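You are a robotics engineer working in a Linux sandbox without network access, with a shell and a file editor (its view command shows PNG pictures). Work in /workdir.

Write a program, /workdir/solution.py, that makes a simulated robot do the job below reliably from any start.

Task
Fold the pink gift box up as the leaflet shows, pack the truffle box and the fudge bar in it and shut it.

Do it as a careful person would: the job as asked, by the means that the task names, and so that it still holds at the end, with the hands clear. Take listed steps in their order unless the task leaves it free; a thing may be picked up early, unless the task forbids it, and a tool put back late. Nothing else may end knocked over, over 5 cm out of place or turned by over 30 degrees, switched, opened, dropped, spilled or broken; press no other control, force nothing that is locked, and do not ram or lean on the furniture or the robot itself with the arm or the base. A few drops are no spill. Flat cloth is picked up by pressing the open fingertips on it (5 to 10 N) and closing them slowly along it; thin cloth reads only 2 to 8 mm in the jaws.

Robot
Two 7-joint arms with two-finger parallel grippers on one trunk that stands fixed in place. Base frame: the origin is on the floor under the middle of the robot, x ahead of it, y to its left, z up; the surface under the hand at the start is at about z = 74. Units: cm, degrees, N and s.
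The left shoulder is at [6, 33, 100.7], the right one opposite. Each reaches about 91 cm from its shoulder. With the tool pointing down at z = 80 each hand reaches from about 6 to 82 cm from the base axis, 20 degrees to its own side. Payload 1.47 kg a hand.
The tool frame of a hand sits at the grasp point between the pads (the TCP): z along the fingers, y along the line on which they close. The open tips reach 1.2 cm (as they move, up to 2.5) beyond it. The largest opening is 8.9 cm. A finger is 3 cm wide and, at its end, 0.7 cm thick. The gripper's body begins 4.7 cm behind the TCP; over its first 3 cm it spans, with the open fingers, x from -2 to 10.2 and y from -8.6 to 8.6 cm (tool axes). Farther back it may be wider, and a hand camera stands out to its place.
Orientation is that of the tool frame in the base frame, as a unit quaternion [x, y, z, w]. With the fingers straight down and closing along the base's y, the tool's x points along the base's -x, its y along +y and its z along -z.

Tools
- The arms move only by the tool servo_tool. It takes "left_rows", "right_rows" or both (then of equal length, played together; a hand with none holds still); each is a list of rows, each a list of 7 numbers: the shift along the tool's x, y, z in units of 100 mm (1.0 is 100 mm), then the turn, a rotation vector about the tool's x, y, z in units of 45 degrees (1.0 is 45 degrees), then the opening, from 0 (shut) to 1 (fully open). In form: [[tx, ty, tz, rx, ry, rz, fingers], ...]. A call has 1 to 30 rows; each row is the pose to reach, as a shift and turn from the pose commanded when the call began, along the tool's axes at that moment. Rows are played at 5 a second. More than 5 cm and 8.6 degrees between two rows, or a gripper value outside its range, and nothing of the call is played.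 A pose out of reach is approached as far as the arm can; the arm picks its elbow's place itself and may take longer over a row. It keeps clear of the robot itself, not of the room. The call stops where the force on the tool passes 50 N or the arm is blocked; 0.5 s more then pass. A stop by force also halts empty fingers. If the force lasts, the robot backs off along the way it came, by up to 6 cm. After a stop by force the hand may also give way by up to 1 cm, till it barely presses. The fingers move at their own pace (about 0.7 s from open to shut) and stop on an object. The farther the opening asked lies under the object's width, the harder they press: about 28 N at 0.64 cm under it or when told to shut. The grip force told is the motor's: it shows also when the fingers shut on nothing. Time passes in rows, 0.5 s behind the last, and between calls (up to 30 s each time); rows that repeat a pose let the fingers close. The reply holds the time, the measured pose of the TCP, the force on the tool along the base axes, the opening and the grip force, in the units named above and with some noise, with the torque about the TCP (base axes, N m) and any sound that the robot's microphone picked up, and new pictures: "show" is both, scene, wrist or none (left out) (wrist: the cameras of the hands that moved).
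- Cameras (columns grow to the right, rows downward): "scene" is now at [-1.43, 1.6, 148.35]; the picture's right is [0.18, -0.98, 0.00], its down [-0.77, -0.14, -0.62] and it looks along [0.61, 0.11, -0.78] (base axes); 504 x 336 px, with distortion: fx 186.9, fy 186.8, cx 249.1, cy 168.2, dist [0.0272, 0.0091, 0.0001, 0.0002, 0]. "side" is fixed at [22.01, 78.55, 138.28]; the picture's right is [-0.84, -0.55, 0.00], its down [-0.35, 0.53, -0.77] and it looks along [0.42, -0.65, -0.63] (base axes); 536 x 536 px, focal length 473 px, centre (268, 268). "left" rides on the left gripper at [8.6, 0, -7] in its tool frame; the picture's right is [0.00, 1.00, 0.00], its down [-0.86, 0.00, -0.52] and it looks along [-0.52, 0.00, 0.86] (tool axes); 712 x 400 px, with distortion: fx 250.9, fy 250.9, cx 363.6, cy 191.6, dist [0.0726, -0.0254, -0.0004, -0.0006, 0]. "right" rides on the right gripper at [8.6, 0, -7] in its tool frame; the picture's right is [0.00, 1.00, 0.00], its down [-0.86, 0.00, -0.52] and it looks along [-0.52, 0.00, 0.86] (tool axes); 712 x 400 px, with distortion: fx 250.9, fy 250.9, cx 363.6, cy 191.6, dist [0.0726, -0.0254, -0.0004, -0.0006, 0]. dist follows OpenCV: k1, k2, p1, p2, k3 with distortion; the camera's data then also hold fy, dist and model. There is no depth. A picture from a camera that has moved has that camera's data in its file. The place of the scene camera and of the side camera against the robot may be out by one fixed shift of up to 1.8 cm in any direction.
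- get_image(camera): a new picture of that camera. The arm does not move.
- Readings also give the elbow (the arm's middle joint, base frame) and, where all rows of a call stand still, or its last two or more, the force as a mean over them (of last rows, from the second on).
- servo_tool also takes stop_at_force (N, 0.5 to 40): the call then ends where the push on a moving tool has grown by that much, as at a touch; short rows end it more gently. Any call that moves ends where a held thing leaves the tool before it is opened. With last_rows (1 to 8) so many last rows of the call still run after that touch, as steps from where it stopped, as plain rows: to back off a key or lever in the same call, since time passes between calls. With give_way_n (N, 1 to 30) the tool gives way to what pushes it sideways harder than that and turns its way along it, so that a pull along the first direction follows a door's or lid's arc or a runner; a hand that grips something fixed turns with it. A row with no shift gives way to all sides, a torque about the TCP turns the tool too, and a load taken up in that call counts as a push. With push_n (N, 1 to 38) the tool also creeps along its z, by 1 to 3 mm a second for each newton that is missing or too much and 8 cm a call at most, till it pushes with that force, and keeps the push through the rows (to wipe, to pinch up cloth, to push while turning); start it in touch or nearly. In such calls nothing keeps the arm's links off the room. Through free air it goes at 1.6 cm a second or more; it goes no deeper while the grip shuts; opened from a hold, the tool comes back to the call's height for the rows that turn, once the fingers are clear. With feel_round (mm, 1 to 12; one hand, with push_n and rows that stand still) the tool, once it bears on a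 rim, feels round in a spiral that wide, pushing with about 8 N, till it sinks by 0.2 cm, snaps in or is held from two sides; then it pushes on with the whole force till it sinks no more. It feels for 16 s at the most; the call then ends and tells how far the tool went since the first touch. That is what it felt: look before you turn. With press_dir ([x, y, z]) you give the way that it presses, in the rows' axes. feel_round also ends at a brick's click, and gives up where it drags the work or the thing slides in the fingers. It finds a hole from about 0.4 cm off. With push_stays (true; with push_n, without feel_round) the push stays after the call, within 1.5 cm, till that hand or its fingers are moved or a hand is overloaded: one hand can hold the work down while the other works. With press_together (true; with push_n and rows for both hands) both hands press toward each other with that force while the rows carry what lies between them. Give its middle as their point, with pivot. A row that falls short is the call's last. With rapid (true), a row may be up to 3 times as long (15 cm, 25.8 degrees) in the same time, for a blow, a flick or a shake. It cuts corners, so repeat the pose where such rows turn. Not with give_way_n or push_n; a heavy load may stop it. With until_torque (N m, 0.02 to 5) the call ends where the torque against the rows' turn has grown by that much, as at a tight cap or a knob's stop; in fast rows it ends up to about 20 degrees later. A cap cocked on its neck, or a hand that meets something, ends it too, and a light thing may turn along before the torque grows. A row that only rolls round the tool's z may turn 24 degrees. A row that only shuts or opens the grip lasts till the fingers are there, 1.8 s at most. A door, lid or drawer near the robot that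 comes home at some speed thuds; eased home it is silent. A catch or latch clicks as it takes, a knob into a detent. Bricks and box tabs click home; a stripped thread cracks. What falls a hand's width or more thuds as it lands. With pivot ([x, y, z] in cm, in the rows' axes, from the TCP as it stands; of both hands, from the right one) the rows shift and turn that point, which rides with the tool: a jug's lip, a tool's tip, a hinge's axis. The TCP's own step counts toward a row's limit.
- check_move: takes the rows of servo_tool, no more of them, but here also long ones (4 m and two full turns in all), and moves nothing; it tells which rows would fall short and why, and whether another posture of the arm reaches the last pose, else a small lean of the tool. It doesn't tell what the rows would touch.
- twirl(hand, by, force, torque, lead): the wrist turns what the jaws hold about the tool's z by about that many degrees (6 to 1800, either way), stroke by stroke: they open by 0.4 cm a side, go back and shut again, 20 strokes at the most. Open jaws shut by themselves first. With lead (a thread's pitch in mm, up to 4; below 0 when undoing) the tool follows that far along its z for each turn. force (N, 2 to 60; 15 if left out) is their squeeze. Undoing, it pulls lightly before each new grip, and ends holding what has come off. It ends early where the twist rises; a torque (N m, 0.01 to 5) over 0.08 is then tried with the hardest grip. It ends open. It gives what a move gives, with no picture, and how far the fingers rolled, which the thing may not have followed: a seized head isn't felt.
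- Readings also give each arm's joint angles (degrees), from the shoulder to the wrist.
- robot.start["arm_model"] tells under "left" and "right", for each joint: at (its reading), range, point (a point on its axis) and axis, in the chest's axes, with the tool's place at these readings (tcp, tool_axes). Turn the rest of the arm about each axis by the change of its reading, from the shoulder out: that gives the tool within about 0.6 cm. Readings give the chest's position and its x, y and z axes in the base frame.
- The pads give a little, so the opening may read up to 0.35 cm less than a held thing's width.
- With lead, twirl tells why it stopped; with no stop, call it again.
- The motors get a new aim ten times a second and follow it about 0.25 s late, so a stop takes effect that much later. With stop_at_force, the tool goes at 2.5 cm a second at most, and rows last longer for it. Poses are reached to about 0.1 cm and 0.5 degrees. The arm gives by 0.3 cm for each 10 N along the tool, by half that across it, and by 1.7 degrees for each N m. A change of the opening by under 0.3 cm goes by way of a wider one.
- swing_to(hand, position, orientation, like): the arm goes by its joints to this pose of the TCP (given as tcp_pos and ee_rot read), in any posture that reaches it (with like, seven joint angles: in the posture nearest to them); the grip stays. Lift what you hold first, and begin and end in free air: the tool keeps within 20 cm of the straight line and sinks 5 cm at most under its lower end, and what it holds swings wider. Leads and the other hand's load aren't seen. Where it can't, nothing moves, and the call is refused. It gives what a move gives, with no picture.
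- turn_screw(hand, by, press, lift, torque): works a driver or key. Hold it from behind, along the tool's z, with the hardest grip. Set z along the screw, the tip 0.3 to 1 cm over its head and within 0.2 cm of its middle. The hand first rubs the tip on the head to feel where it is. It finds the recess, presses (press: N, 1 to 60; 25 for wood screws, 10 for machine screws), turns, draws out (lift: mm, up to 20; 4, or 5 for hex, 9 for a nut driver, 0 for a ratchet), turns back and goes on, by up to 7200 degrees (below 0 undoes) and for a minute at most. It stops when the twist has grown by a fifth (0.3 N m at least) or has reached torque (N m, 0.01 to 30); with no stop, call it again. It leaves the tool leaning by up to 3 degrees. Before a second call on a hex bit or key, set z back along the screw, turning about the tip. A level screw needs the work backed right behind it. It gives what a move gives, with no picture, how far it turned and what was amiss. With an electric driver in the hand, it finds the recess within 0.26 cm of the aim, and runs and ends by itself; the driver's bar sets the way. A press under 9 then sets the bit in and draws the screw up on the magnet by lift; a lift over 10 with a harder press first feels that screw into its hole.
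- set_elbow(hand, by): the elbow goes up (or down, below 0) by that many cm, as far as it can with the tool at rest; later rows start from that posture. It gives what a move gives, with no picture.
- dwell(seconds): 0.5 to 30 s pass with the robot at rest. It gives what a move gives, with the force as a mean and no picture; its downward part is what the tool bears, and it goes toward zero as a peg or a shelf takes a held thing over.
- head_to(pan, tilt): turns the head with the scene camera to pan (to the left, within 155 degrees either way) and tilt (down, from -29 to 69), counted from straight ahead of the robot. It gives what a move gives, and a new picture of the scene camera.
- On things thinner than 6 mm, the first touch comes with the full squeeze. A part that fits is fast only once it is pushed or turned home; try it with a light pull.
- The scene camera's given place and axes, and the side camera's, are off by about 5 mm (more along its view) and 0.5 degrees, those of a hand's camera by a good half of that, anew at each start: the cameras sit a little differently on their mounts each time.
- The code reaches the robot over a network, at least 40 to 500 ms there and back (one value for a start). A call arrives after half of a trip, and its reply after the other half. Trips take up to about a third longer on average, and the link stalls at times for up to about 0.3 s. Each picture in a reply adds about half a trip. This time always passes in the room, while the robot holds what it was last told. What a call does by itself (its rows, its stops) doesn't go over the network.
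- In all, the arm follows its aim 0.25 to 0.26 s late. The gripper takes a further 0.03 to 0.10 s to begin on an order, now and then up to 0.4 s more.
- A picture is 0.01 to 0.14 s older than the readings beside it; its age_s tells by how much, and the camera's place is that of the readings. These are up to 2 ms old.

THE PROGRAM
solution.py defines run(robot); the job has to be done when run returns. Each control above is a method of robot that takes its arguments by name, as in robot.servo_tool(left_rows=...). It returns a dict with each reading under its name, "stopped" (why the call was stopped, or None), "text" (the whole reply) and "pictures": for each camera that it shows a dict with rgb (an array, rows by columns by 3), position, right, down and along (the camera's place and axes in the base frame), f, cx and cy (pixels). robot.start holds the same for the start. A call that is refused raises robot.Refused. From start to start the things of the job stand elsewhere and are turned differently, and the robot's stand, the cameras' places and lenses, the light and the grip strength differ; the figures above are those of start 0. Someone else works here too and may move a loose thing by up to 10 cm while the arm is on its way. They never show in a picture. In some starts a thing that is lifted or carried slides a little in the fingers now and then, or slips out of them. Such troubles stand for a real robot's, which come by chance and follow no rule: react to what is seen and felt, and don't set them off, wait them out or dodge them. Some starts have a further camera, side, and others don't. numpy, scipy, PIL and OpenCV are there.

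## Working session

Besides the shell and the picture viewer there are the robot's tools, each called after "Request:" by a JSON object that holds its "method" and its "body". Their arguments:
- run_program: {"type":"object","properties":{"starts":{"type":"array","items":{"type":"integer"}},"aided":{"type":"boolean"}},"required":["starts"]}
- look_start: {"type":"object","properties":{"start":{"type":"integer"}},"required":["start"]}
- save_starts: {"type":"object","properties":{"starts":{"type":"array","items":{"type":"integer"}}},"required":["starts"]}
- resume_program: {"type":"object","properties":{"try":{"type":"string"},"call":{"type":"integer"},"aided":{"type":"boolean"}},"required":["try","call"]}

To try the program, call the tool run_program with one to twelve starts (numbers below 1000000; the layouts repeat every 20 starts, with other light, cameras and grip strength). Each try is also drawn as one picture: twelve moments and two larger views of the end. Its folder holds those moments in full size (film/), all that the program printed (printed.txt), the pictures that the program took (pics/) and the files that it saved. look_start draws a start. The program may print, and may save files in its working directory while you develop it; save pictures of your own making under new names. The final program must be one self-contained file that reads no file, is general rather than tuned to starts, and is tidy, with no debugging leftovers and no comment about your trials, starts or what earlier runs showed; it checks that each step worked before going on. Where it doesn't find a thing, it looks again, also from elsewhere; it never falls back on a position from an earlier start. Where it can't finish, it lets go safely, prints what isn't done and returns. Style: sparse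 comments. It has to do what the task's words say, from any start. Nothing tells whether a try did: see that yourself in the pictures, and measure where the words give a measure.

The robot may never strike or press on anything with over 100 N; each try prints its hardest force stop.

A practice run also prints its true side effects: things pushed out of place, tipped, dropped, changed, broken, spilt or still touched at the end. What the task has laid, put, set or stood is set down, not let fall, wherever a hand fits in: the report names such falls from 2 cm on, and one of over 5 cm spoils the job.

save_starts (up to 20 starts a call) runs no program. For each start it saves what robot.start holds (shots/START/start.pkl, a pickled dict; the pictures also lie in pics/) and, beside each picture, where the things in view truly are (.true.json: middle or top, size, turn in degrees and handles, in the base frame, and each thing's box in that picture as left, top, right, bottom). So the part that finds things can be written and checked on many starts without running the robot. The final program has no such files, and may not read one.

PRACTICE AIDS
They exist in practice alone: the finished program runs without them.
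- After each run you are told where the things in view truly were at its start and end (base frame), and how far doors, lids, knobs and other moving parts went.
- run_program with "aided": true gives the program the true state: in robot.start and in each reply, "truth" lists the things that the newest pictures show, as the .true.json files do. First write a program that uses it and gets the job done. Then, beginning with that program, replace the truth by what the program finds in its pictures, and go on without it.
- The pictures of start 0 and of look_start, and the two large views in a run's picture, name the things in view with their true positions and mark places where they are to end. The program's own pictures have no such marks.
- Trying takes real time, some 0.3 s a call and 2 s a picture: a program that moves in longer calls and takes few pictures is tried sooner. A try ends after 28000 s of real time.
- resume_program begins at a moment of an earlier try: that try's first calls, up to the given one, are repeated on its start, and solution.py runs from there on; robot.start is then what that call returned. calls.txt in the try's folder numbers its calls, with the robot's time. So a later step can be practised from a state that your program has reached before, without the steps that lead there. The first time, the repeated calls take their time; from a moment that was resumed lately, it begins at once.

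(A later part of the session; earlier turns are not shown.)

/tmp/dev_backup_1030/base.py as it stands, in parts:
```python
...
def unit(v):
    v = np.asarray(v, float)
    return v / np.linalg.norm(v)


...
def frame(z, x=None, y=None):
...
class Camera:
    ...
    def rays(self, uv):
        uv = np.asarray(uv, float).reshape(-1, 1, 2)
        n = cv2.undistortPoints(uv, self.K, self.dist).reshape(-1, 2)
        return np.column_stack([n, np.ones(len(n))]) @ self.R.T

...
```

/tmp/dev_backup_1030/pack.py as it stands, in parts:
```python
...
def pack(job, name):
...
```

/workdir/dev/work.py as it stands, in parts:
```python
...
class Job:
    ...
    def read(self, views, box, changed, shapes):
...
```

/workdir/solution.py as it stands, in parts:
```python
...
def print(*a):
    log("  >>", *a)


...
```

```bash
cd /workdir/dev; cat base.py walls.py; cat build.sh mk
```

```text
import re
from contextlib import contextmanager, suppress
from functools import partial
from itertools import product
import numpy as np
import cv2
from scipy.spatial.transform import Rotation as Rot

HANDS = ("left", "right")
MAX_OPEN = 8.9
UP = np.array([0.0, 0.0, 1.0])


def unit(v):
    v = np.asarray(v, float)
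    return v / np.linalg.norm(v)


def rot(axis, deg):
    return cv2.Rodrigues(unit(axis) * np.radians(deg))[0]


def frame(z, x=None, y=None):
    z = unit(z)
    if x is not None:
        x = unit(np.asarray(x, float) - z * np.dot(x, z))
        return np.column_stack([x, np.cross(z, x), z])
    y = unit(np.asarray(y, float) - z * np.dot(y, z))
    return np.column_stack([np.cross(y, z), y, z])


def angle_between(Ra, Rb):
    return np.degrees(np.linalg.norm(Rot.from_matrix(Ra.T @ Rb).as_rotvec()))


class Camera:
    def __init__(self, pic):
        self.rgb = pic.get("rgb")
        self.pos = np.array(pic["position"], float)
        self.R = np.column_stack([pic["right"], pic["down"], pic["along"]]).astype(float)
        self.K = np.array([[pic["f"], 0, pic["cx"]], [0, pic.get("fy", pic["f"]), pic["cy"]], [0, 0, 1.0]])
        self.dist = np.array(pic.get("dist", np.zeros(5)), float)

    def project(self, pts):
        q = (np.asarray(pts, float) - self.pos) @ self.R
        depth = q[..., 2]
        x, y = q[..., 0] / np.maximum(depth, 1e-3), q[..., 1] / np.maximum(depth, 1e-3)
        r2 = np.minimum(x * x + y * y, 3.2)
        k1, k2, p1, p2, k3 = self.dist
        g = 1 + r2 * (k1 + r2 * (k2 + r2 * k3))
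        xd = x * g + 2 * p1 * x * y + p2 * (r2 + 2 * x * x)
        yd = y * g + p1 * (r2 + 2 * y * y) + 2 * p2 * x * y
        uv = np.stack([self.K[0, 0] * xd + self.K[0, 2], self.K[1, 1] * yd + self.K[1, 2]], -1)
        return np.where(depth[..., None] > 1.0, uv, -1e4)

    def rays(self, uv):
        uv = np.asarray(uv, float).reshape(-1, 1, 2)
        n = cv2.undistortPoints(uv, self.K, self.dist).reshape(-1, 2)
        return np.column_stack([n, np.ones(len(n))]) @ self.R.T

    def on_plane(self, uv, z):
        d = self.rays(uv)
        return self.pos + d * ((z - self.pos[2]) / d[:, 2])[:, None]


SCOOP_OPEN = 4.5
BLANK = Box(0, 0, 0, 0)
RIM = flat(np.concatenate([np.linspace(a, b, 5) for *_, shape in PANELS.values() for a, b in zip(shape, np.roll(shape, 1, 0))]))
DRAG_PAIRS = [((-14, 0), (14, 0)), ((-13.5, 9.6), (13.5, -9.6)), ((-13.5, -9.6), (13.5, 9.6)), ((0, 28.5), (0, -9.5)),
              ((-12.3, 20.5), (13.5, -9.6)), ((12.3, 20.5), (-13.5, -9.6))]


def standing(u, v, R):
    """Closed fingers with their lowest edge on the flat card at (u, v)."""
    return finger_at([u, v, CARD], R, x=-PAD_HALF)


def ramp(crease, deg, length, pitch, depth, over=0.0, roll=0.0, yaw=0.0, finger=0, gap=SCOOP_OPEN):
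    """The fingers' narrow side against a flap's free edge, reaching past it by depth."""
    R = leaning(crease.out, 0)
    y = R[:, 1]
    R = rot(np.cross(UP, crease.out), pitch) @ rot(np.cross(crease.out, y), yaw) @ rot(np.cross(y, UP), roll) @ R
    side = finger * (gap / 2 + PAD_THICK)
    edge = crease.at(deg, length - over) - crease.along(deg + 90) * CARD / 2
    return finger_at(edge + side * y, R, gap, x=PAD_HALF, y=side, up=depth)


def scoop(crease, length, top, lift, over, more, gap):
    """One finger lifts the edge by friction, the other gets below it and takes it up like a ramp."""
    def deg(height):
        return np.degrees(np.arcsin(height / length))

    roll = np.degrees(np.arcsin(lift / (gap + 2 * PAD_THICK)))
    path = [ramp(crease, 0, length, -1.5, 0, o, -1.5, 4, 1, gap) for o in (-1.0, -0.3, 0, over / 2, over)]
    path += [ramp(crease, deg(s * lift), length, -1.5, 0, over + 0.6 * s * more, s * (roll + 1.5) - 1.5, 4, 1, gap) for s in (0.35, 0.7, 1)]
    path += [ramp(crease, deg(lift), length, 0, 0, over + 0.8 * more, roll, 0, 1, gap)]
    for s in (0, 0.2, 0.4, 0.6, 0.8, 1):
        path.append(ramp(crease, deg(lift + 2.2 * s), length, 35 * s, lift, over * (1 - 0.4 * s) + more * (1 - s), roll * (1 - s), -4, -1, gap))
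    for a in steps(deg(lift + 2.2), 55, min(6.0, 100 / length))[1:]:
        s = (a - deg(lift + 2.2)) / (55 - deg(lift + 2.2))
        path.append(ramp(crease, a, length, 35, lift + 0.6 * s, 0.6 * over * (1 - s), 0, -4 * (1 - s), -1, gap))
    R = leaning(crease.out, 35)
    for a in steps(55, top, min(8.0, 140 / length))[1:]:
        path.append(finger_at(crease.at(a, length - lift - 0.5) - crease.along(a + 90) * CARD / 2, R, gap, x=PAD_HALF))
    return path


def front_scoop(tries=0):
    crease = BLANK.crease("front")
    path = scoop(crease, WALL, 75, 1.1, 0.55 + 0.15 * tries, 0.4, SCOOP_OPEN)
    return path, [ramp(crease, a, WALL, 35, depth) for a, depth in ((55, 1.5), (42, 1.5), (32, 1.0), (32, -1.5))]


def front_path(now=33):
    """The front wall pushed far over, since it springs half way back; where its ears scrape on the side flaps, slowly and straight down."""
    crease = BLANK.crease("front")

    def over(a):
        point = crease.at(a, np.interp(a, [60, 100, 130, 150, 172], [5.0, 5.6, 5.35, 4.5, 4.05])) - crease.along(a + 90) * CARD / 2
        return finger_at(point, leaning([0, -1], np.interp(a, [60, 110], [35, 3])), SCOOP_OPEN, x=PAD_HALF)

    def under(a, gap=0.0):
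        return ramp(crease, a, WALL, np.interp(a, [12, 28], [2, 35]), np.interp(a, [28, 40], [1, 1.3]), -gap)

    first = under(min(now - 3, 30), 0.5)
    path = [first.back(2.5), first, *map(under, steps(min(now, 33), 50, 7)), *map(over, np.r_[steps(60, 130), steps(134, 172, 4)])]
    return path, [*map(over, steps(160, 75, 15)), over(75).moved([0, -4, 3])]


def back_path(now):
    """The lid lifted by its edge to make room, then pushed over from near the back wall. No finger slides across the tuck flap's crease."""
    crease, length = BLANK.crease("back", (-3.5, HALF_V)), TUCK_END - HALF_V

    def push(a, r, lean):
        return pushing(crease, a, r, leaning([0, 1], lean), SCOOP_OPEN)

    def over(a):
        return push(a, np.interp(a, [75, 125], [16.8, 10]), np.interp(a, [80, 130], [59, 30]))

    start = [ramp(crease, np.clip(now - 8, 4, 27), length, 35, depth) for depth in (-1, 1.6)]
    lift = [ramp(crease, a, length, 35, 2.2) for a in steps(np.clip(now - 4, 7, 31), 55, 5)] + [push(a, 22.4 + a / 250, 35) for a in steps(60, 102, 6)]
    lower = [push(a, 22.6, 35) for a in steps(94, 60, 9)] + [push(51, 22.6, 41), push(42, 22.6, 47), push(34, 22, 52), push(33, 19.5, 57)]
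    return start + lift + lower + [over(a) for a in steps(33, 141, 6)], [*map(over, steps(130, 60, 10)), over(60).moved([0, 6, 0])]


BACK_HOLD = standing(2, HALF_V + 1.8, leaning([0, 1], 55))
FLAP_HOLD = standing(-21, 1, leaning([-0.3, -1], 35))
TIP_GRIP = Grip("right", "front", -4, 22, "left")


def tipped(deg):
    """The hand on the front wall, with the base tipped up about the back wall's crease."""
    q, o, R = TIP_GRIP.pose(BLANK.folded(front=88 - 0.85 * deg)), BLANK.crease("back").o, rot([-1, 0, 0], deg)
    return Pose(o + R @ (q.p - o), R @ q.R, 0)


def back_stage():
    poses = [("right", tipped(0)), ("right", tipped(56)), ("right", FLAP_HOLD), ("left", BACK_HOLD), ("left", back_path(21)[0][0])]
    return Stage((51, 14, 0), (0, -10, -20), BLANK.folded(front=80), poses, [(-21, 1)])


def front_stage(job):
    later = job.table.best_place(back_stage(), job.box)[0]
    poses = [("right", front_scoop()[0][0]), ("right", front_path()[0][-1]), ("left", standing(-4.5, 4, leaning([0, 1], 45)))]
    return Stage((*later.o[:2], later.yaw), (0, -10, -20, -30), BLANK, poses, [(-12, -13), (-12, 13)])


def drag_lean(chain, hand, tips):
    """The hand leans to its own side, and toward the robot where its fingertips are far off."""
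    far = np.linalg.norm((tips - chain.shoulder)[:, :2], axis=1).max()
    return leaning([-min(np.interp(far, [50, 64, 75], [0, 0.6, 2]), np.interp(tips[:, 0].min(), [32, 45, 55], [0, 0.6, 2])), -0.8 * SIGN[hand]], 28)


def plan_drag(job, goal):
    """The pair of panels and the way that bring the flat blank nearest to its goal in one stroke."""
    box, table, best = job.box, job.table, (np.inf, None, None)
    need = wrapped(goal.yaw - box.yaw)
    need += np.clip(0.6 * need, -15, 15)
    for pair in DRAG_PAIRS + [p[::-1] for p in DRAG_PAIRS]:
        d = box.R @ flat(np.subtract(*pair), 0)
        line = np.degrees(np.arctan2(d[1], d[0]))
        if not 35 <= line <= 145:
            continue
        for share, dx, dy, bulge in product((1, 0.6), (0, -4, 3), (0, 6, 12), (0, 6, 12)):
            turn = share * np.clip(need, 33 - line, 147 - line)
            end, way = goal.at(MIDDLE) + [dx, dy, 0], []
            for k in np.linspace(0, 1, 13):
                centre = box.at(MIDDLE) * (1 - k) + end * k + np.array([dx / 2, bulge, 0]) * np.sin(np.pi * k)
                way.append(Box(*(centre - rot(UP, box.yaw + k * turn) @ MIDDLE), box.yaw + k * turn))
            room = table.room(np.array([b.at(RIM) for b in way]))
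            cost = abs(need - turn) / 4 + np.hypot(dx, dy) / (1 + abs(need) / 60) + 0.1 * bulge + 10 * max(0, min(2.5, room[0]) - room.min())
            for hand, point in zip(HANDS, pair):
                tips = np.array([b.at(flat(point)) for b in way])
                along = drag_lean(job.arms.chain[hand], hand, tips)[:, 2]
                cost += 30 * max(0, table.edge + 3 - tips[:, 0].min()) + 2 * table.strain(hand, tips + 10 * UP, along).max()
            best = min(best, (cost, pair, way), key=lambda c: c[0])
    return best[1:]


def drag(job, pair, way):
    arms = job.arms
    lean = {h: drag_lean(arms.chain[h], h, np.array([b.at(flat(p)) for b in way])) for h, p in zip(HANDS, pair)}

    def poses(box, z=0.0):
        return {h: finger_at(box.at(flat(p, CARD + z)), lean[h], x=-PAD_HALF) for h, p in zip(HANDS, pair)}

    above = poses(way[0], 8)
    if not arms.go(above, cm=4.8, deg=8.4) or any(arms.awkward(h, above[h], 60) for h in HANDS):
        for h in sorted(HANDS, key=lambda h: SIGN[h] * (above[h].p - arms.aim[h].p)[1]):
            arms.swing(h, above[h])
    arms.must({h: [poses(way[0], z)[h] for z in (1.5, 0.5, 0, 0)] for h in HANDS})
    job.press(HANDS, 7.0)
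    sunk = {h: arms.aim[h].p - q.p for h, q in poses(way[0]).items()}
    on_card = {h: arms.pose(h).p[2] - CARD / 2 for h in HANDS}
    for k in range(2, len(way), 2):
        went = arms.go({h: [poses(b)[h].moved(sunk[h]) for b in way[k - 1:k + 1]] for h in HANDS}, cm=1.5)
        if not went or any(arms.pose(h).p[2] < on_card[h] for h in HANDS):
            break
    job.box = way[int(0.75 * k)]
    arms.must({h: [arms.aim[h].moved(z * UP - sunk[h]) for z in (0, 0.5, 6)] for h in HANDS})
    arms.go({h: [arms.aim[h].moved(8 * UP)] * 2 for h in HANDS})
    job.see(cameras=["left", "scene"], reach=(12, 45))


def place_blank(job):
    stage = front_stage(job)
    for _ in range(9):
        goal, worse = job.table.best_place(stage, job.box)
        pair, way = plan_drag(job, goal) if worse > 1.5 else (None, None)
        if pair is None:
            break
        drag(job, pair, way)
    if worse > 8:
        raise Stop("the blank could not be slid to where the hands can work on it")


def scoop_front(job):
    path, back, hold = *front_scoop(job.tries), standing(0, 0.5, leaning(job.box.R[1], 40))
    job.prepare("right", path + back + sum(front_path(), []))
    job.approach(lambda box: {"left": hold, "right": path[0]})
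    with job.holding_down("left", hold):
        job.see()
        job.move("right", [path[0].moved(UP)])
        job.move("right", path + path[-1:] * 3)
        job.move("right", back, cm=2)


def raise_front(job):
    if job.box["front"] < 17:
        place_blank(job)
        job.park_both()
        scoop_front(job)
    else:
        job.approach(lambda box: {"left": standing(-4.5, 4, leaning(box.R[1], 45)), "right": front_path(box["front"])[0][0]})
    with job.holding_down("left", standing(-4.5, 4, leaning(job.box.R[1], 45))):
        job.see({"front": 33})
        if job.box["front"] < 17:
            raise Stop("the front wall stayed flat")
        path, back = front_path(job.box["front"])
        job.move("right", path + path[-1:] * 3)
        job.move("right", back)
    job.park_both()
    job.see({"front": 82, "left front ear": -32, "right front ear": -32})


def break_back(job):
    """Lifting the lid could bend the lid's own crease, so the base is tipped up against the back wall held down."""
    rest, off = job.box["front"], tipped(25).but(w=4.5)
    away, (path, back) = [off] * 3 + [off.moved([0, -1, 7])], back_path(21)
    job.prepare("right", [tipped(a) for a in (0, 56, 25)] + away + [FLAP_HOLD.back(6).moved(11 * UP), FLAP_HOLD])
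    job.prepare("left", [BACK_HOLD, BACK_HOLD.moved(8 * UP), path[0].moved(7 * UP), *path, *back])
    TIP_GRIP.take(job, front=88)
    job.hover("left", BACK_HOLD)
    with job.holding_down("left", BACK_HOLD, 17):
        job.back_creased = True
        job.move("right", [tipped(a) for a in np.r_[steps(0, 56, 4), 56, 56, steps(56, 25, 6)]] + away)
    job.move("left", [BACK_HOLD.moved([0, 6, 8]), path[0].moved(7 * UP)])
    job.box = job.box.folded(front=rest - 4)
    job.hover("right", FLAP_HOLD, 6, 11)


def raise_back(job):
    """Once the crease has given, the lid's weight keeps the base tipped up until a hand comes down on it."""
    if job.box["back"] > 35 or not job.back_creased:
        bring(job, back_stage())
    if job.back_creased:
        job.hover("left", back_path(job.box["back"])[0][0], 0, 12)
        job.hover("right", FLAP_HOLD, 6, 11)
    else:
        break_back(job)
    with job.holding_down("right", FLAP_HOLD, 16):
        job.see({"back": 21}, *[sweep("front")] * bool(job.tries))
        job.back_creased = job.box["back"] > 8
        if not job.back_creased:
            raise Stop("the back wall stayed flat")
        path, back = back_path(job.box["back"])
        job.move("left", path + path[-1:] * 3)
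        job.move("left", back)
    job.park_both()
    job.box = job.box.folded(lid=0)
    job.see({"back": 66})
#!/bin/bash
cd /workdir/dev; cat "$@" > ../solution.py; python3 -c "import ast;ast.parse(open('/workdir/solution.py').read())"
#!/bin/bash
cd /workdir/dev; printf "\n\nUNTIL = ${1:-99}\n" > /tmp/until.py
./build.sh base.py kin.py motion.py geom.py eyes.py table.py work.py grips.py walls.py sides.py pack.py lid.py main.py aid.py x2.py /tmp/until.py $2
```

```bash
cd /workdir/dev; ./build.sh base.py kin.py motion.py geom.py eyes.py table.py work.py grips.py walls.py sides.py pack.py lid.py main.py; cat > unused.py <<'EOF'
import ast,re,collections
src=open('/workdir/solution.py').read(); t=ast.parse(src)
uses=collections.Counter()
for n in ast.walk(t):
    if isinstance(n,ast.Name) and isinstance(n.ctx,ast.Load): uses[n.id]+=1
    if isinstance(n,ast.Attribute) and isinstance(n.ctx,ast.Load): uses[n.attr]+=1
defs=collections.Counter()
for n in ast.walk(t):
    if isinstance(n,(ast.FunctionDef,ast.ClassDef)):
        if not uses[n.name] and not n.name.startswith('__'): print('def',n.name,n.lineno)
    if isinstance(n,ast.Name) and isinstance(n.ctx,ast.Store) and not uses[n.id] and n.id!='_': print('var',n.id,n.lineno)
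    if isinstance(n,ast.Attribute) and isinstance(n.ctx,ast.Store) and not uses[n.attr]: print('attr',n.attr,n.lineno)
    if isinstance(n,ast.FunctionDef):
        names={m.id for m in ast.walk(n) if isinstance(m,ast.Name) and isinstance(m.ctx,ast.Load)}
        for a in n.args.args:
            if a.arg not in names and a.arg!='self': print('arg',n.name,a.arg)
        for m in ast.walk(n):
            if isinstance(m,ast.Name) and isinstance(m.ctx,ast.Store) and m.id not in names and m.id!='_': print('local',n.name,m.id)
for n in t.body:
    if isinstance(n,(ast.FunctionDef,ast.ClassDef)): defs[n.name]+=1
print([k for k,v in defs.items() if v>1], len(src.splitlines()), max(map(len,src.splitlines())))
EOF
python3 unused.py; cat geom.py eyes.py
```

```text
def run 1903
def on_plane 61
attr bright 528
[] 1908 160


# The blank in its own frame: u along the box, v toward the lid, z up from the table.
CARD = 0.3
HALF_U, HALF_V, WALL = 10.83, 6.65, 6.3
EAR_U, ROLL_U, SIDE_END, TAB_END = 10.49, 17.13, 23.9, 24.1
LID_V, LID_U, TUCK_V, TUCK_END = 12.96, 9.68, 25.88, 31.5
SIGN = {"left": -1, "right": 1}
SWEET = np.array([10.5, 4.4, 1.8])


def make_panels():
    """name: (parent, a point on its crease, the way it points when flat, outline)"""
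    def rect(u0, u1, v0, v1):
        return [(u0, v0), (u1, v0), (u1, v1), (u0, v1)]

    def both(half):
        return half + [(-u, v) for u, v in half[::-1]]

    panels = {
        "base": (None, None, None, rect(-HALF_U, HALF_U, -HALF_V, HALF_V)),
        "front": ("base", (0, -HALF_V), (0, -1), both([(EAR_U, -HALF_V), (EAR_U, -LID_V), (1, -LID_V), (0.7, -12.25), (0.05, -11.96)])),
        "back": ("base", (0, HALF_V), (0, 1), rect(-EAR_U, EAR_U, HALF_V, LID_V)),
        "lid": ("back", (0, LID_V), (0, 1), rect(-LID_U, LID_U, LID_V, TUCK_V)),
        "tuck": ("lid", (0, TUCK_V), (0, 1), both([(9.2, TUCK_V), (9.2, 29.3), (8.9, 30.4), (8.1, 31.2), (7, TUCK_END)])),
    }
    ear = [(EAR_U, 6.85), (16.8, 6.85), (16.8, 11.1), (14.2, 12.5), (EAR_U, 12.7)]
    wing = [(LID_U, 13.05), (11, 13.4), (12.5, 14.8), (14, 17), (15, 18.7), (15, 23.2), (LID_U, 25.1)]
    for side, s in SIGN.items():
        parts = {"outer": ("base", HALF_U, 0, rect(HALF_U, ROLL_U, -6.75, 6.75)),
                 "top": (side + " outer", ROLL_U, 0, rect(ROLL_U, 17.8, -6.35, 6.35)),
                 "inner": (side + " top", 17.8, 0, [(17.8, -6.35), (SIDE_END, -6.1), (SIDE_END, 6.1), (17.8, 6.35)]),
                 "front ear": ("front", EAR_U, -HALF_V, [(u, -v) for u, v in ear]),
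                 "back ear": ("back", EAR_U, HALF_V, ear),
                 "wing": ("lid", LID_U, LID_V, wing)}
        for name, (parent, u0, v0, outline) in parts.items():
            panels[side + " " + name] = (parent, (s * u0, v0), (s, 0), [(s * u, v) for u, v in outline])
    return panels


PANELS = make_panels()


def flat(uv, z=CARD / 2):
    uv = np.asarray(uv, float)
    return np.concatenate([uv, np.full(uv.shape[:-1] + (1,), z)], -1)


class Crease:
    def __init__(self, o, out, inward):
        self.o, self.out, self.inward = o, out, inward
        self.axis = np.cross(out, inward)

    def along(self, deg):
        return self.out * np.cos(np.radians(deg)) + self.inward * np.sin(np.radians(deg))

    def at(self, deg, r):
        return self.o + r * self.along(deg)


class Box:
    def __init__(self, x, y, z, yaw, angles=None):
        self.o, self.yaw, self.R = np.array([x, y, z], float), float(yaw), rot(UP, yaw)
        self.angles = dict(angles or {})

    def __getitem__(self, name):
        return self.angles.get(name, 0.0)

    def at(self, p):
        return self.o + np.asarray(p, float) @ self.R.T

    def local(self, p):
        return (np.asarray(p, float) - self.o) @ self.R

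    def folded(self, **angles):
        return Box(*self.o, self.yaw, {**self.angles, **angles})

    def placing(self, name):
        """Rotation and shift that take the flat panel to where it is, in the box's frame."""
        parent, point, out, _ = PANELS[name]
        if parent is None:
            return np.eye(3), np.zeros(3)
        R, t = self.placing(parent)
        turn = rot(np.cross(flat(out, 0), UP), self[name])
        return R @ turn, t + R @ (flat(point) - turn @ flat(point))

    def crease(self, name, through=None):
        parent, point, out, _ = PANELS[name]
        R, t = self.placing(parent)
        return Crease(R @ flat(point if through is None else through) + t, R @ flat(out, 0), R @ UP)

    def pose(self, local):
        return Pose(self.at(local.p), self.R @ local.R, local.w)


PAD_HALF, PAD_THICK = 1.5, 0.7


def reach(w):
    return float(np.interp(w, [0, 2, 4, 6, 7.5, 8.9], [2.55, 2.53, 2.42, 2.1, 1.75, 1.25]))


def leaning(toward, deg, roll=0.0):
    """Tool pointing down with the hand leaning toward a side, the camera on its upper side."""
    t = unit([toward[0], toward[1], 0])
    return rot(np.cross(UP, t), deg) @ frame(-UP, x=-t) @ rot(UP, roll)


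def finger_at(point, R, w=0.0, x=0.0, y=0.0, up=0.0):
    """Pose that puts a point of the fingers, counted from the middle of their ends, at a place."""
    return Pose(np.asarray(point, float) - R @ [x, y, reach(w) - up], R, w)


def finger_corners(w):
    ends = [(x * PAD_HALF, y * (w / 2 + PAD_THICK), 0.0) for x in (-1, 1) for y in (-1, 1)]
    return np.array(ends + [(x * 1.1, y * (w / 2 + 1.35), -1.0) for x in (-1, 1) for y in (-1, 1)])


def hand_shapes(pose):
    """Corners of the pads, of the links behind them and of the gripper's body."""
    w, wide, shapes = pose.w / 2, np.interp(pose.w, [0, 4.5, 8.9], [5.2, 7.3, 8.7]), [list(product((-3.6, 3.6), (-5.4, 5.4), (-4.7, -16)))]
    for s in (-1, 1):
        shapes.append(list(product((-1.6, 1.6), (s * w, s * (w + 1.4)), (reach(pose.w), -2))))
        shapes.append([(x, s * y, z) for x in (-1.6, 1.6) for y, z in ((w, -1.5), (w + 1.8, -1.5), (wide, -4), (wide, -7), (0, -5))])
    return [pose.p + np.array(shape) @ pose.R.T for shape in shapes]


def touching(point, normal, R, w=0.0):
    """Pose in which the fingers touch a plane at a point, pressing along its normal."""
    corners = finger_corners(w) @ R.T
    lead = corners @ normal
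    weight = np.exp((lead - lead.max()) / 0.25)
    contact = weight @ corners / weight.sum()
    return finger_at(np.asarray(point, float) - contact - normal * (lead.max() - contact @ normal), R, w)


def pushing(crease, deg, r, R, w=0.0):
    normal = crease.along(deg + 90)
    return touching(crease.at(deg, r) - normal * CARD / 2, normal, R, w)


def wrapped(deg):
    return (deg + 180) % 360 - 180


def steps(a, b, most=8.0):
    return np.linspace(a, b, int(np.ceil(abs(b - a) / most)) + 1)


NAMES = list(PANELS)
SWEEP = {"front": (0, 100), "back": (0, 95), "ear": (-60, 100), "outer": (0, 95), "top": (0, 90), "inner": (0, 100),
         "lid": (-5, 90), "tuck": (0, 105), "wing": (0, 95)}
MAP_CORNER, MAP_STEP = np.array([-25.0, -14.0]), 0.05


def sweep(name):
    return [{name: angle} for angle in steps(*SWEEP[name.split()[-1]], 5)]


def carried_by(name):
    """The panel and all that hang on it."""
    return [name] + [n for child in NAMES if PANELS[child][0] == name for n in carried_by(child)]


def draw_blank():
    labels = np.full((930, 1000), -1, np.int16)
    for i, name in enumerate(NAMES):
        cv2.fillPoly(labels, [np.round((np.array(PANELS[name][3]) - MAP_CORNER) / MAP_STEP).astype(np.int32)], i)
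    return labels


LABELS = draw_blank()
MOVES = {name: np.isin(NAMES, carried_by(name)) for name in NAMES}


def label_at(uv):
    cell = np.clip(np.round((uv - MAP_CORNER) / MAP_STEP), 0, np.array(LABELS.shape[::-1]) - 1).astype(int)
    return LABELS[cell[..., 1], cell[..., 0]]


def sample_outlines():
    rows = []
    for i, name in enumerate(NAMES):
        shape = np.array(PANELS[name][3], float)
        for a, b in zip(shape, np.roll(shape, -1, 0)):
            n = int(round(np.linalg.norm(b - a) / 0.9))
            rows += [(i, *(a + (b - a) * (k + 0.5) / n), z, *unit(b - a), 0) for k in range(n) for z in (0, CARD)]
    rows = np.array(rows)
    return rows[:, 0].astype(int), rows[:, 1:4], rows[:, 4:]


EDGE_PANEL, EDGE_POINT, EDGE_WAY = sample_outlines()
FACE_POINT = flat([p for p in product(np.arange(-23, 24, 2.3), np.arange(-12, 31, 2.3)) if label_at(np.array(p)) >= 0])
FACE_PANEL = label_at(FACE_POINT[:, :2])


def placed(box):
    R, t = map(np.array, zip(*[box.placing(name) for name in NAMES]))
    return box.R @ R, box.at(t)


def first_hit(R, t, origin, rays):
    """How far each ray goes to the card, and whether it ends on a face rather than a cut edge."""
    o, d = np.einsum("pji,pj->pi", R, origin - t)[:, None], rays @ R
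    near = np.where(o[..., 2] > CARD / 2, CARD, 0.0)
    depths = []
    for z in (near, CARD / 2, CARD - near):
        s = (z - o[..., 2]) / np.where(np.abs(d[..., 2]) > 1e-6, d[..., 2], 1e-6)
        hit = label_at(o[..., :2] + s[..., None] * d[..., :2]) == np.arange(len(NAMES))[:, None]
        depths.append(np.where(hit & (s > 0), s, np.inf).min(0))
    depth = np.min(depths, 0)
    return depth, depths[0] < depth + 0.6


def sample(image, uv, border=0.0):
    flat_uv = np.asarray(uv, np.float32).reshape(-1, 2)
    padded = np.pad(flat_uv, ((0, 1000 - len(flat_uv) % 1000), (0, 0))).reshape(-1, 1000, 2)
    values = cv2.remap(image, padded, None, cv2.INTER_LINEAR, borderValue=border)
    return values.reshape(-1, *image.shape[2:])[:len(flat_uv)].reshape(*np.shape(uv)[:-1], *image.shape[2:])


def between(value, low, high, soft):
    return np.clip(np.minimum(value - low, high - value) / soft + 0.5, 0, 1)


class View(Camera):
    """A picture, with how pink and how wooden each pixel is."""

    def __init__(self, name, picture, mount=np.zeros(6), cast=(0.0, 0.0)):
        super().__init__(picture)
        self.name, self.told = name, (self.pos, self.R)
        self.set_mount(mount)
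        self.set_cast(cast)

    def set_cast(self, cast):
        light = np.log(cv2.GaussianBlur(self.rgb.astype(np.float32), (0, 0), 0.7) + 6)
        self.red, self.blue = (light[..., k] - light[..., 1] - float(c) for k, c in zip((0, 2), cast))
        self.bright = light[..., 1]
        self.pink = np.clip(0.5 + (self.red + self.blue - 0.11) / 0.3, 0, 1)
        self.wood = between(self.blue, -0.6, -0.22, 0.1) * between(self.red, 0.14, 0.37, 0.05) * (1 - self.pink)
        self.evidence = 1.25 * self.pink - 0.75 * self.wood - 0.25

    def set_mount(self, mount):
        pos, R = self.told
        self.pos, self.R = pos + R @ mount[:3], R @ cv2.Rodrigues(mount[3:])[0]

    def cover(self, shapes):
        """The pixels in which these convex shapes lie."""
        mask = np.zeros(self.pink.shape, np.uint8)
        for uv in map(self.project, shapes):
            if uv.min() > -1e4:
                cv2.fillConvexPoly(mask, cv2.convexHull(np.int32(uv)), 1)
        return mask > 0

    def overlook(self, shapes):
        """Take nothing for wood where these shapes may be in front."""
        mask = self.cover(shapes)
        self.wood[mask], self.evidence[mask] = 0, np.maximum(self.evidence[mask], 0)

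    def inside(self, uv, margin=3):
        return ((uv > margin) & (uv < np.array(self.rgb.shape[1::-1]) - 1 - margin)).all(-1)


def find_edges(view, R, t, span, panels=None):
    """Where the card should end in the picture, and how far from there it does (pixels along the normal)."""
    keep = np.ones(len(EDGE_PANEL), bool) if panels is None else panels[EDGE_PANEL]
    panel = EDGE_PANEL[keep]
    points = np.einsum("nij,nj->ni", R[panel], EDGE_POINT[keep]) + t[panel]
    ways = np.einsum("nij,nj->ni", R[panel], EDGE_WAY[keep])
    far = np.linalg.norm(points - view.pos, axis=1)
    rays = (points - view.pos) / far[:, None]
    across = np.cross(rays, ways)
    length = np.linalg.norm(across, axis=1)
    across /= length[:, None] + 1e-9
    uv, pixel = view.project(points), 1 / view.K[0, 0]
    (depth_a, pink_a), (depth_b, pink_b) = [first_hit(R, t, view.pos, rays + s * 0.6 * pixel * across) for s in (-1, 1)]
    use = (pink_a != pink_b) & (np.minimum(depth_a, depth_b) > far - 1.0) & (length > 0.3) & view.inside(uv, 5)
    across *= np.where(pink_a, 1, -1)[:, None]
    panel, points, far, across, uv = panel[use], points[use], far[use], across[use], uv[use]
    outermost = np.isinf(np.maximum(depth_a, depth_b))[use]
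    step = view.project(points + (far * pixel)[:, None] * across) - uv
    offsets = np.arange(-span - 1.5, span + 1.6, 0.5)
    profile = sample(view.pink, uv[:, None] + offsets[:, None] * step[:, None], np.nan)
    drop = np.nan_to_num(profile[:, :-4] - profile[:, 4:])
    offsets = offsets[2:-2]
    best = 1 + (drop * np.exp(-0.5 * (offsets / span) ** 2))[:, 1:-1].argmax(1)
    left, peak, right = (drop[np.arange(len(best)), best + k] for k in (-1, 0, 1))
    found = offsets[best] + 0.5 * np.clip((right - left) / np.maximum(2 * (2 * peak - left - right), 1e-3), -1, 1)
    return panel, points, across / (far * pixel)[:, None], found, np.clip((peak - 0.2) / 0.4, 0, 1), outermost


def fit(views, box, free, mounts=None, spans=(12, 9, 6, 4, 3, 2, 2)):
    """Move the box and the free creases (name: doubt in degrees) until the outlines meet the pictures.

    With mounts, also find how the cameras sit."""
    cameras = list(mounts or ())
    doubt = np.array([3, 3, 1e-4, 5, *free.values()]
                     + [d for name in cameras for d in [0.3 if name in HANDS else 1.5] * 3 + [0.008] * 3], float)
    x = np.r_[box.o, box.yaw, [box.angles.get(name, 0.0) for name in free], [m for name in cameras for m in mounts[name]]]
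    prior = np.r_[x[:4 + len(free)], np.zeros(6 * len(cameras))]
    for span in spans:
        R, t = placed(box)
        H, g = np.diag(doubt ** -2), (prior - x) / doubt ** 2
        for view in views:
            panel, points, normal, found, sure, _ = find_edges(view, R, t, span)
            J = np.zeros((len(found), len(x)))
            J[:, :3], J[:, 3] = normal, np.radians(np.cross(points - box.o, normal)[:, 2])
            for k, name in enumerate(free):
                crease = box.crease(name)
                J[:, 4 + k] = MOVES[name][panel] * np.radians(np.cross(points - box.at(crease.o), normal) @ box.R @ crease.axis)
            if view.name in cameras:
                k = 4 + len(free) + 6 * cameras.index(view.name)
                J[:, k:k + 3], J[:, k + 3:k + 6] = -normal @ view.R, -np.cross(points - view.pos, normal) @ view.R
            weight = sure / (1 + (found / (0.35 * span)) ** 2) / 2
            H, g = H + (J.T * weight) @ J, g + (J.T * weight) @ found
        x = x + np.linalg.solve(H, g)
        box = Box(*x[:4], {**box.angles, **dict(zip(free, x[4:]))})
        for k, name in enumerate(cameras):
            mounts[name] = x[4 + len(free) + 6 * k:][:6]
        for view in views:
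            if view.name in cameras:
                view.set_mount(mounts[view.name])
    return box


def support(views, box, name="base"):
    """How many points of the outline of a panel and of those it carries are seen in place, and how many should be."""
    R, t = placed(box)
    found, sure, outermost = map(np.concatenate, zip(*[find_edges(view, R, t, 2.5, MOVES[name])[3:] for view in views]))
    seen = sure * (np.abs(found) < 1.8)
    return seen.sum(), np.maximum(seen, outermost).sum()


def search(views, box, reach_cm, reach_deg, step):
    """The place near by at which the box covers the most pink."""
    R, t = placed(box)
    points = np.einsum("nij,nj->ni", R[FACE_PANEL], FACE_POINT) + t[FACE_PANEL] - box.o
    shifts = np.arange(-reach_cm, reach_cm + 0.1, step)
    places = box.o + flat(list(product(shifts, shifts)), 0)
    turns = np.arange(-reach_deg, reach_deg + 0.1, 3 * step)
    score = np.array([sum(sample(v.evidence, v.project(places[:, None] + points @ rot(UP, turn).T)).mean(1) for v in views) for turn in turns])
    i, j = np.unravel_index(score.argmax(), score.shape)
    return Box(*places[j], box.yaw + turns[i], box.angles)


class Judge:
    """Scores guesses about the box by the pink and the wood that they cover, and by the outlines found."""

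    def __init__(self, views, box):
        self.views, self.grids = views, []
        for view in views:
            uv = np.stack(np.meshgrid(*[np.arange(3.0, n, 6) for n in view.rgb.shape[1::-1]]), -1).reshape(-1, 2)
            rays = view.rays(uv)
            near = np.linalg.norm(np.cross(rays, box.at([0, 6, 3]) - view.pos), axis=1) / np.linalg.norm(rays, axis=1) < 29
            self.grids.append((view.pos, rays[near], *(sample(image, uv[near]) for image in (view.evidence, view.pink, view.wood))))

    def covered(self, box):
        R, t = placed(box)
        hits = [np.isfinite(first_hit(R, t, origin, rays)[0]) for origin, rays, *_ in self.grids]
        return np.sum([[values[hit].sum() for values in grid[2:]] for hit, grid in zip(hits, self.grids)], 0)

    def score(self, box, name="base"):
        seen, expected = support(self.views, box, name)
        return self.covered(box)[0] + 1.5 * seen - 0.5 * expected

    def trusts(self, box, stray=0.04):
        _, pink, wood = self.covered(box)
        seen, expected = support(self.views, box)
        return wood < stray * pink and seen > max(40, 0.25 * expected)

    def scan(self, box, guesses):
        """The best of these guesses about some creases, with a slight liking for the angles expected."""
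        def worth(guess):
            return self.score(box.folded(**guess), next(iter(guess))) - 0.15 * sum(abs(a - box[name]) for name, a in guess.items())

        return box.folded(**max([{name: box[name] for name in guesses[0]}, *guesses], key=worth))
```

```bash
cd /workdir/dev; python3 - <<'EOF'
def sub(f,a,b):
    s=open(f).read(); assert s.count(a)==1,(f,a,s.count(a)); open(f,'w').write(s.replace(a,b))
sub('base.py','''

    def on_plane(self, uv, z):
        d = self.rays(uv)
        return self.pos + d * ((z - self.pos[2]) / d[:, 2])[:, None]
''','\n')
sub('eyes.py','''        self.bright = light[..., 1]
''','')
EOF
grep -n "frame(" base.py geom.py table.py work.py grips.py walls.py sides.py pack.py lid.py | grep "y=" ; grep -n "bright\|on_plane" aid.py x2.py dry.py t9.py tools.py
```

```text
base.py:23:def frame(z, x=None, y=None):
```

```bash
cd /workdir/dev; python3 - <<'EOF'
def sub(f,a,b):
    s=open(f).read(); assert s.count(a)==1,(f,a,s.count(a)); open(f,'w').write(s.replace(a,b))
sub('base.py','''def frame(z, x=None, y=None):
    z = unit(z)
    if x is not None:
        x = unit(np.asarray(x, float) - z * np.dot(x, z))
        return np.column_stack([x, np.cross(z, x), z])
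    y = unit(np.asarray(y, float) - z * np.dot(y, z))
    return np.column_stack([np.cross(y, z), y, z])
''','''def frame(z, x):
    z = unit(z)
    x = unit(np.asarray(x, float) - z * np.dot(x, z))
    return np.column_stack([x, np.cross(z, x), z])
''')
sub('base.py','''import re
from contextlib import contextmanager, suppress
from functools import partial
from itertools import product
import numpy as np
import cv2
from scipy''','''"""Folds the pink gift box as the leaflet shows, packs the truffle box and the fudge bar in it and shuts it. Units: cm, degrees, N."""
import re
from contextlib import contextmanager, suppress
from functools import partial
from itertools import product

import cv2
import numpy as np
from scipy''')
EOF
cat > final <<'EOF'
#!/bin/bash
cd /workdir/dev; ./build.sh base.py kin.py motion.py geom.py eyes.py table.py work.py grips.py walls.py sides.py pack.py lid.py main.py
EOF
chmod +x final; ./final; python3 unused.py; grep -n "frame(" ../solution.py | grep -v "x=" ; sed -n 175,200p pack.py; OMP_NUM_THREADS=1 python3 dry.py 3 | cut -c1-150; rm -rf /tmp/dev_backup_1200; cp -r /workdir/dev /tmp/dev_backup_1200
```

```text
def run 1897
[] 1902 160
25:def frame(z, x):
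            raise Stop(f"the {name} slipped out")
        slid = overhang(job, name, box.at([u, IN_BOX_V - 2, CARD + 8.5]))
        goal = goal.moved(np.clip(np.clip(slid, -0.3, 0.3) - slid, -1.2, 2.5) * box.R[:, 1])
        if not arms.go({"right": [goal.moved(8 * UP), goal.moved(1.2 * UP)]}, cm=1.0, stop_at_force=6, carrying=True):
            raise Stop(f"the {name} did not go in")
    except Stop:
        if arms.width("right") > 2:
            arms.go({"right": way[::-1] + [taken.moved(UP)]}, cm=3)
            let_go(job, taken)
        raise
    let_go(job, goal)


def lies_inside(box, foot, yaw):
    corners = box.local(foot + np.array(list(product((-0.5, 0.5), (-0.5, 0.5), (0,)))) * SWEET @ rot(UP, yaw).T)
    return np.abs(corners[:, 0]).max() < 9.2 and -5.6 < corners[:, 1].min() and corners[:, 1].max() < 6.9


def pack(job, name):
    job.see()
    found = look_for(job, name)
    if not lies_inside(job.box, *found):
        other, (yaw, skew) = next(iter(job.packed.values()), 3.1), choose_grip(job, *found)
        if skew:
            turn_sweet(job, name, found[0], yaw, skew)
            found = look_for(job, name)
== 3 edge 33 wall 78 t=629 calls 226 0(55,8,-75) 1(56,14,0) 3(50,14,-90) 9(51,13,-75)
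```

Request:
{"method": "run_program", "body": {"starts": [109,113,100,106,111,112,114,116,117,118]}}

```text
start 109: the program ran to its end; ended at 727 s after 363 calls; force stops 0; side effects: none; picture: runs/070_start109/film.png
truly, at the start (base frame, cm): pink gift box middle [56.9, 33.1, 74.1], turned -53.0 degrees; truffle box middle [55.3, -14.2, 76.1], turned 3.0 degrees; pink gift box inside top [57.3, 33.3, 74.3], turned -53.0 degrees; fudge bar middle [54.1, -3.3, 76.1], turned 10.0 degrees; pink gift box left front ear middle [41.1, 38.0, 74.1], turned to -0.0 degrees (shut 90.0, open 0.0); pink gift box front wall middle [49.1, 27.2, 74.1], turned to 0.0 degrees (shut 90.0, open 0.0); pink gift box left outer wall middle [48.5, 44.2, 74.1], turned to 0.0 degrees (shut 90.0, open 0.0); pink gift box left wall top middle [46.4, 47.0, 74.1], turned to 0.0 degrees (shut 90.0, open 0.0); pink gift box left inner wall middle [44.3, 49.7, 74.1], turned to 0.0 degrees (shut 90.0, open 0.0); pink gift box left back ear middle [56.5, 49.7, 74.1], turned to 0.0 degrees (shut 90.0, open 0.0); pink gift box right front ear middle [57.4, 16.5, 74.1], turned to -0.0 degrees (shut 90.0, open 0.0); pink gift box back wall middle [64.7, 39.0, 74.1], turned to -0.0 degrees (shut 90.0, open 0.0); pink gift box right outer wall middle [65.4, 21.9, 74.1], turned to 0.0 degrees (shut 90.0, open 0.0); pink gift box right wall top middle [67.5, 19.2, 74.1], turned to 0.0 degrees (shut 90.0, open 0.0); pink gift box left lid wing middle [65.2, 54.6, 74.1], turned to 0.0 degrees (shut 90.0, open 0.0); pink gift box right back ear middle [72.8, 28.2, 74.1], turned to 0.0 degrees (shut 90.0, open 0.0)
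truly, at the end (base frame, cm): pink gift box middle [53.3, 17.9, 74.1], turned -80.0 degrees; truffle box middle [52.9, 21.1, 75.2], turned 10.0 degrees; pink gift box inside top [53.7, 18.0, 74.3], turned -80.0 degrees; fudge bar middle [53.9, 15.0, 75.2], turned 11.0 degrees; marble slab middle [54.7, -8.7, 74.6], turned 6.0 degrees; pink gift box left wall top middle [51.4, 28.2, 80.5], turned to 79.4 degrees (shut 90.0, open 0.0); pink gift box right wall top middle [55.2, 7.6, 80.5], turned to 81.3 degrees (shut 90.0, open 0.0); pink gift box right front ear middle [51.4, 6.9, 77.3], turned to 89.6 degrees (shut 90.0, open 0.0); pink gift box left outer wall middle [51.3, 28.6, 77.3], turned to 89.7 degrees (shut 90.0, open 0.0); pink gift box right outer wall middle [55.2, 7.2, 77.3], turned to 89.6 degrees (shut 90.0, open 0.0); pink gift box left lid wing middle [51.5, 27.5, 77.9], turned to 89.0 degrees (shut 90.0, open 0.0); pink gift box left inner wall middle [51.4, 27.9, 77.5], turned to 99.9 degrees (shut 90.0, open 0.0); pink gift box left back ear middle [54.9, 28.9, 77.1], turned to 89.6 degrees (shut 90.0, open 0.0); pink gift box right lid wing middle [55.0, 8.3, 77.9], turned to 89.0 degrees (shut 90.0, open 0.0); pink gift box right inner wall middle [55.1, 7.9, 77.4], turned to 98.0 degrees (shut 90.0, open 0.0); pink gift box left front ear middle [47.6, 27.5, 77.3], turned to 89.6 degrees (shut 90.0, open 0.0)
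truly, parts that move: pink gift box left front ear turns from 90 (shut) to 0 (open) degrees: -0 at the start, -54.5 to 166.9 on the way, 89.6 at the end; pink gift box front wall turns from 90 (shut) to 0 (open) degrees: 0 at the start, 0 to 154.4 on the way, 86.6 at the end; pink gift box left outer wall turns from 90 (shut) to 0 (open) degrees: 0 at the start, -1.3 to 90.4 on the way, 89.7 at the end; pink gift box left wall top turns from 90 (shut) to 0 (open) degrees: 0 at the start, -0.2 to 91.3 on the way, 79.4 at the end; pink gift box left inner wall turns from 90 (shut) to 0 (open) degrees: 0 at the start, 0 to 109.9 on the way, 99.9 at the end; pink gift box left back ear turns from 90 (shut) to 0 (open) degrees: 0 at the start, -2.9 to 137.5 on the way, 89.6 at the end; pink gift box right front ear turns from 90 (shut) to 0 (open) degrees: -0 at the start, -54.5 to 165.3 on the way, 89.6 at the end; pink gift box back wall turns from 90 (shut) to 0 (open) degrees: -0 at the start, -0 to 137.1 on the way, 91.2 at the end
The box is folded, packed and shut.

start 113: the program ran to its end; ended at 712 s after 349 calls; force stops 0; side effects: none; picture: runs/070_start113/film.png
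truly, at the start (base frame, cm): pink gift box middle [44.9, 22.1, 74.1], turned -9.0 degrees; truffle box middle [49.7, -10.7, 76.1], turned 126.0 degrees; pink gift box inside top [45.0, 22.4, 74.3], turned -9.0 degrees; fudge bar middle [41.2, -17.6, 76.1], turned 132.0 degrees; marble slab middle [45.5, -14.1, 74.6], turned 129.0 degrees; pink gift box left outer wall middle [31.1, 24.1, 74.1], turned to 0.0 degrees (shut 90.0, open 0.0); pink gift box left back ear middle [33.0, 33.6, 74.1], turned to 0.0 degrees (shut 90.0, open 0.0); pink gift box back wall middle [46.4, 31.8, 74.1], turned to -0.0 degrees (shut 90.0, open 0.0); pink gift box left wall top middle [27.6, 24.7, 74.1], turned to 0.0 degrees (shut 90.0, open 0.0); pink gift box front wall middle [43.5, 12.4, 74.1], turned to 0.0 degrees (shut 90.0, open 0.0); pink gift box right front ear middle [56.8, 10.5, 74.1], turned to -0.0 degrees (shut 90.0, open 0.0); pink gift box left inner wall middle [24.3, 25.2, 74.1], turned to 0.0 degrees (shut 90.0, open 0.0); pink gift box left front ear middle [30.2, 14.5, 74.1], turned to -0.0 degrees (shut 90.0, open 0.0); pink gift box left lid wing middle [35.9, 43.2, 74.1], turned to 0.0 degrees (shut 90.0, open 0.0); pink gift box lid middle [47.8, 41.3, 74.1], turned to 0.0 degrees (shut 90.0, open 0.0); pink gift box right back ear middle [59.7, 29.6, 74.1], turned to 0.0 degrees (shut 90.0, open 0.0)
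truly, at the end (base frame, cm): pink gift box middle [51.5, 13.2, 74.1], turned -74.0 degrees; truffle box middle [50.8, 16.6, 75.2], turned 16.0 degrees; pink gift box inside top [51.9, 13.3, 74.3], turned -74.0 degrees; fudge bar middle [52.5, 10.5, 75.2], turned 17.0 degrees; marble slab middle [45.5, -14.1, 74.6], turned 129.0 degrees; pink gift box left wall top middle [48.6, 23.3, 80.5], turned to 79.3 degrees (shut 90.0, open 0.0); pink gift box right wall top middle [54.4, 3.1, 80.5], turned to 81.5 degrees (shut 90.0, open 0.0); pink gift box right front ear middle [50.8, 2.1, 77.3], turned to 89.6 degrees (shut 90.0, open 0.0); pink gift box left outer wall middle [48.5, 23.6, 77.3], turned to 89.7 degrees (shut 90.0, open 0.0); pink gift box left back ear middle [52.1, 24.3, 77.1], turned to 89.6 degrees (shut 90.0, open 0.0); pink gift box left lid wing middle [48.8, 22.6, 77.9], turned to 89.0 degrees (shut 90.0, open 0.0); pink gift box left inner wall middle [48.7, 23.0, 77.5], turned to 99.9 degrees (shut 90.0, open 0.0); pink gift box right outer wall middle [54.5, 2.8, 77.3], turned to 89.6 degrees (shut 90.0, open 0.0); pink gift box right lid wing middle [54.2, 3.8, 77.9], turned to 89.0 degrees (shut 90.0, open 0.0); pink gift box right inner wall middle [54.3, 3.5, 77.4], turned to 97.8 degrees (shut 90.0, open 0.0); pink gift box left front ear middle [45.0, 22.3, 77.3], turned to 89.6 degrees (shut 90.0, open 0.0)
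truly, parts that move: pink gift box left outer wall turns from 90 (shut) to 0 (open) degrees: 0 at the start, -0.6 to 90.4 on the way, 89.7 at the end; pink gift box left back ear turns from 90 (shut) to 0 (open) degrees: 0 at the start, -1.8 to 136 on the way, 89.6 at the end; pink gift box back wall turns from 90 (shut) to 0 (open) degrees: -0 at the start, -0 to 136 on the way, 91.2 at the end; pink gift box left wall top turns from 90 (shut) to 0 (open) degrees: 0 at the start, -0.2 to 91.5 on the way, 79.3 at the end; pink gift box front wall turns from 90 (shut) to 0 (open) degrees: 0 at the start, 0 to 156.5 on the way, 87.3 at the end; pink gift box right front ear turns from 90 (shut) to 0 (open) degrees: -0 at the start, -61.4 to 161.2 on the way, 89.6 at the end; pink gift box left inner wall turns from 90 (shut) to 0 (open) degrees: 0 at the start, 0 to 108.4 on the way, 99.9 at the end; pink gift box left front ear turns from 90 (shut) to 0 (open) degrees: -0 at the start, -61.4 to 163.2 on the way, 89.6 at the end
The box is folded, packed and shut.

start 100: the program ran to its end; ended at 831 s after 396 calls; force stops 0; side effects: none; picture: runs/070_start100/film.png
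truly, at the start (base frame, cm): pink gift box middle [53.9, 31.4, 74.1], turned -119.0 degrees; truffle box middle [66.0, -7.1, 76.1], turned 136.0 degrees; pink gift box inside top [54.2, 31.2, 74.3], turned -119.0 degrees; fudge bar middle [58.9, -15.5, 76.1], turned 143.0 degrees; marble slab middle [62.5, -11.3, 74.6], turned 139.0 degrees; pink gift box right front ear middle [38.9, 24.3, 74.1], turned to -0.0 degrees (shut 90.0, open 0.0); pink gift box right inner wall middle [43.7, 13.1, 74.1], turned to 0.0 degrees (shut 90.0, open 0.0); pink gift box right outer wall middle [47.0, 19.2, 74.1], turned to 0.0 degrees (shut 90.0, open 0.0); pink gift box right wall top middle [45.4, 16.1, 74.1], turned to 0.0 degrees (shut 90.0, open 0.0); pink gift box front wall middle [45.3, 36.2, 74.1], turned to 0.0 degrees (shut 90.0, open 0.0); pink gift box right back ear middle [55.7, 14.9, 74.1], turned to 0.0 degrees (shut 90.0, open 0.0); pink gift box right lid wing middle [65.1, 11.3, 74.1], turned to 0.0 degrees (shut 90.0, open 0.0); pink gift box back wall middle [62.4, 26.6, 74.1], turned to -0.0 degrees (shut 90.0, open 0.0); pink gift box left front ear middle [52.0, 47.9, 74.1], turned to -0.0 degrees (shut 90.0, open 0.0); pink gift box left outer wall middle [60.7, 43.6, 74.1], turned to 0.0 degrees (shut 90.0, open 0.0)
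truly, at the end (base frame, cm): pink gift box middle [51.3, 12.9, 74.1], turned -75.0 degrees; truffle box middle [50.9, 16.2, 75.2], turned -166.0 degrees; pink gift box inside top [51.7, 13.0, 74.3], turned -75.0 degrees; fudge bar middle [52.2, 10.0, 75.2], turned -165.0 degrees; pink gift box left wall top middle [48.5, 23.0, 80.5], turned to 79.8 degrees (shut 90.0, open 0.0); pink gift box right wall top middle [54.0, 2.7, 80.5], turned to 82.4 degrees (shut 90.0, open 0.0); pink gift box right front ear middle [50.4, 1.7, 77.3], turned to 89.6 degrees (shut 90.0, open 0.0); pink gift box left outer wall middle [48.5, 23.3, 77.3], turned to 89.6 degrees (shut 90.0, open 0.0); pink gift box left back ear middle [52.0, 23.9, 77.1], turned to 89.6 degrees (shut 90.0, open 0.0); pink gift box left lid wing middle [48.7, 22.2, 77.9], turned to 89.0 degrees (shut 90.0, open 0.0); pink gift box left inner wall middle [48.6, 22.6, 77.5], turned to 99.5 degrees (shut 90.0, open 0.0); pink gift box right outer wall middle [54.1, 2.4, 77.3], turned to 89.6 degrees (shut 90.0, open 0.0); pink gift box left front ear middle [44.9, 22.0, 77.3], turned to 89.6 degrees (shut 90.0, open 0.0); pink gift box right lid wing middle [53.8, 3.4, 77.9], turned to 89.0 degrees (shut 90.0, open 0.0); pink gift box right inner wall middle [53.9, 3.1, 77.4], turned to 96.9 degrees (shut 90.0, open 0.0); marble slab middle [62.5, -11.3, 74.6], turned 139.0 degrees
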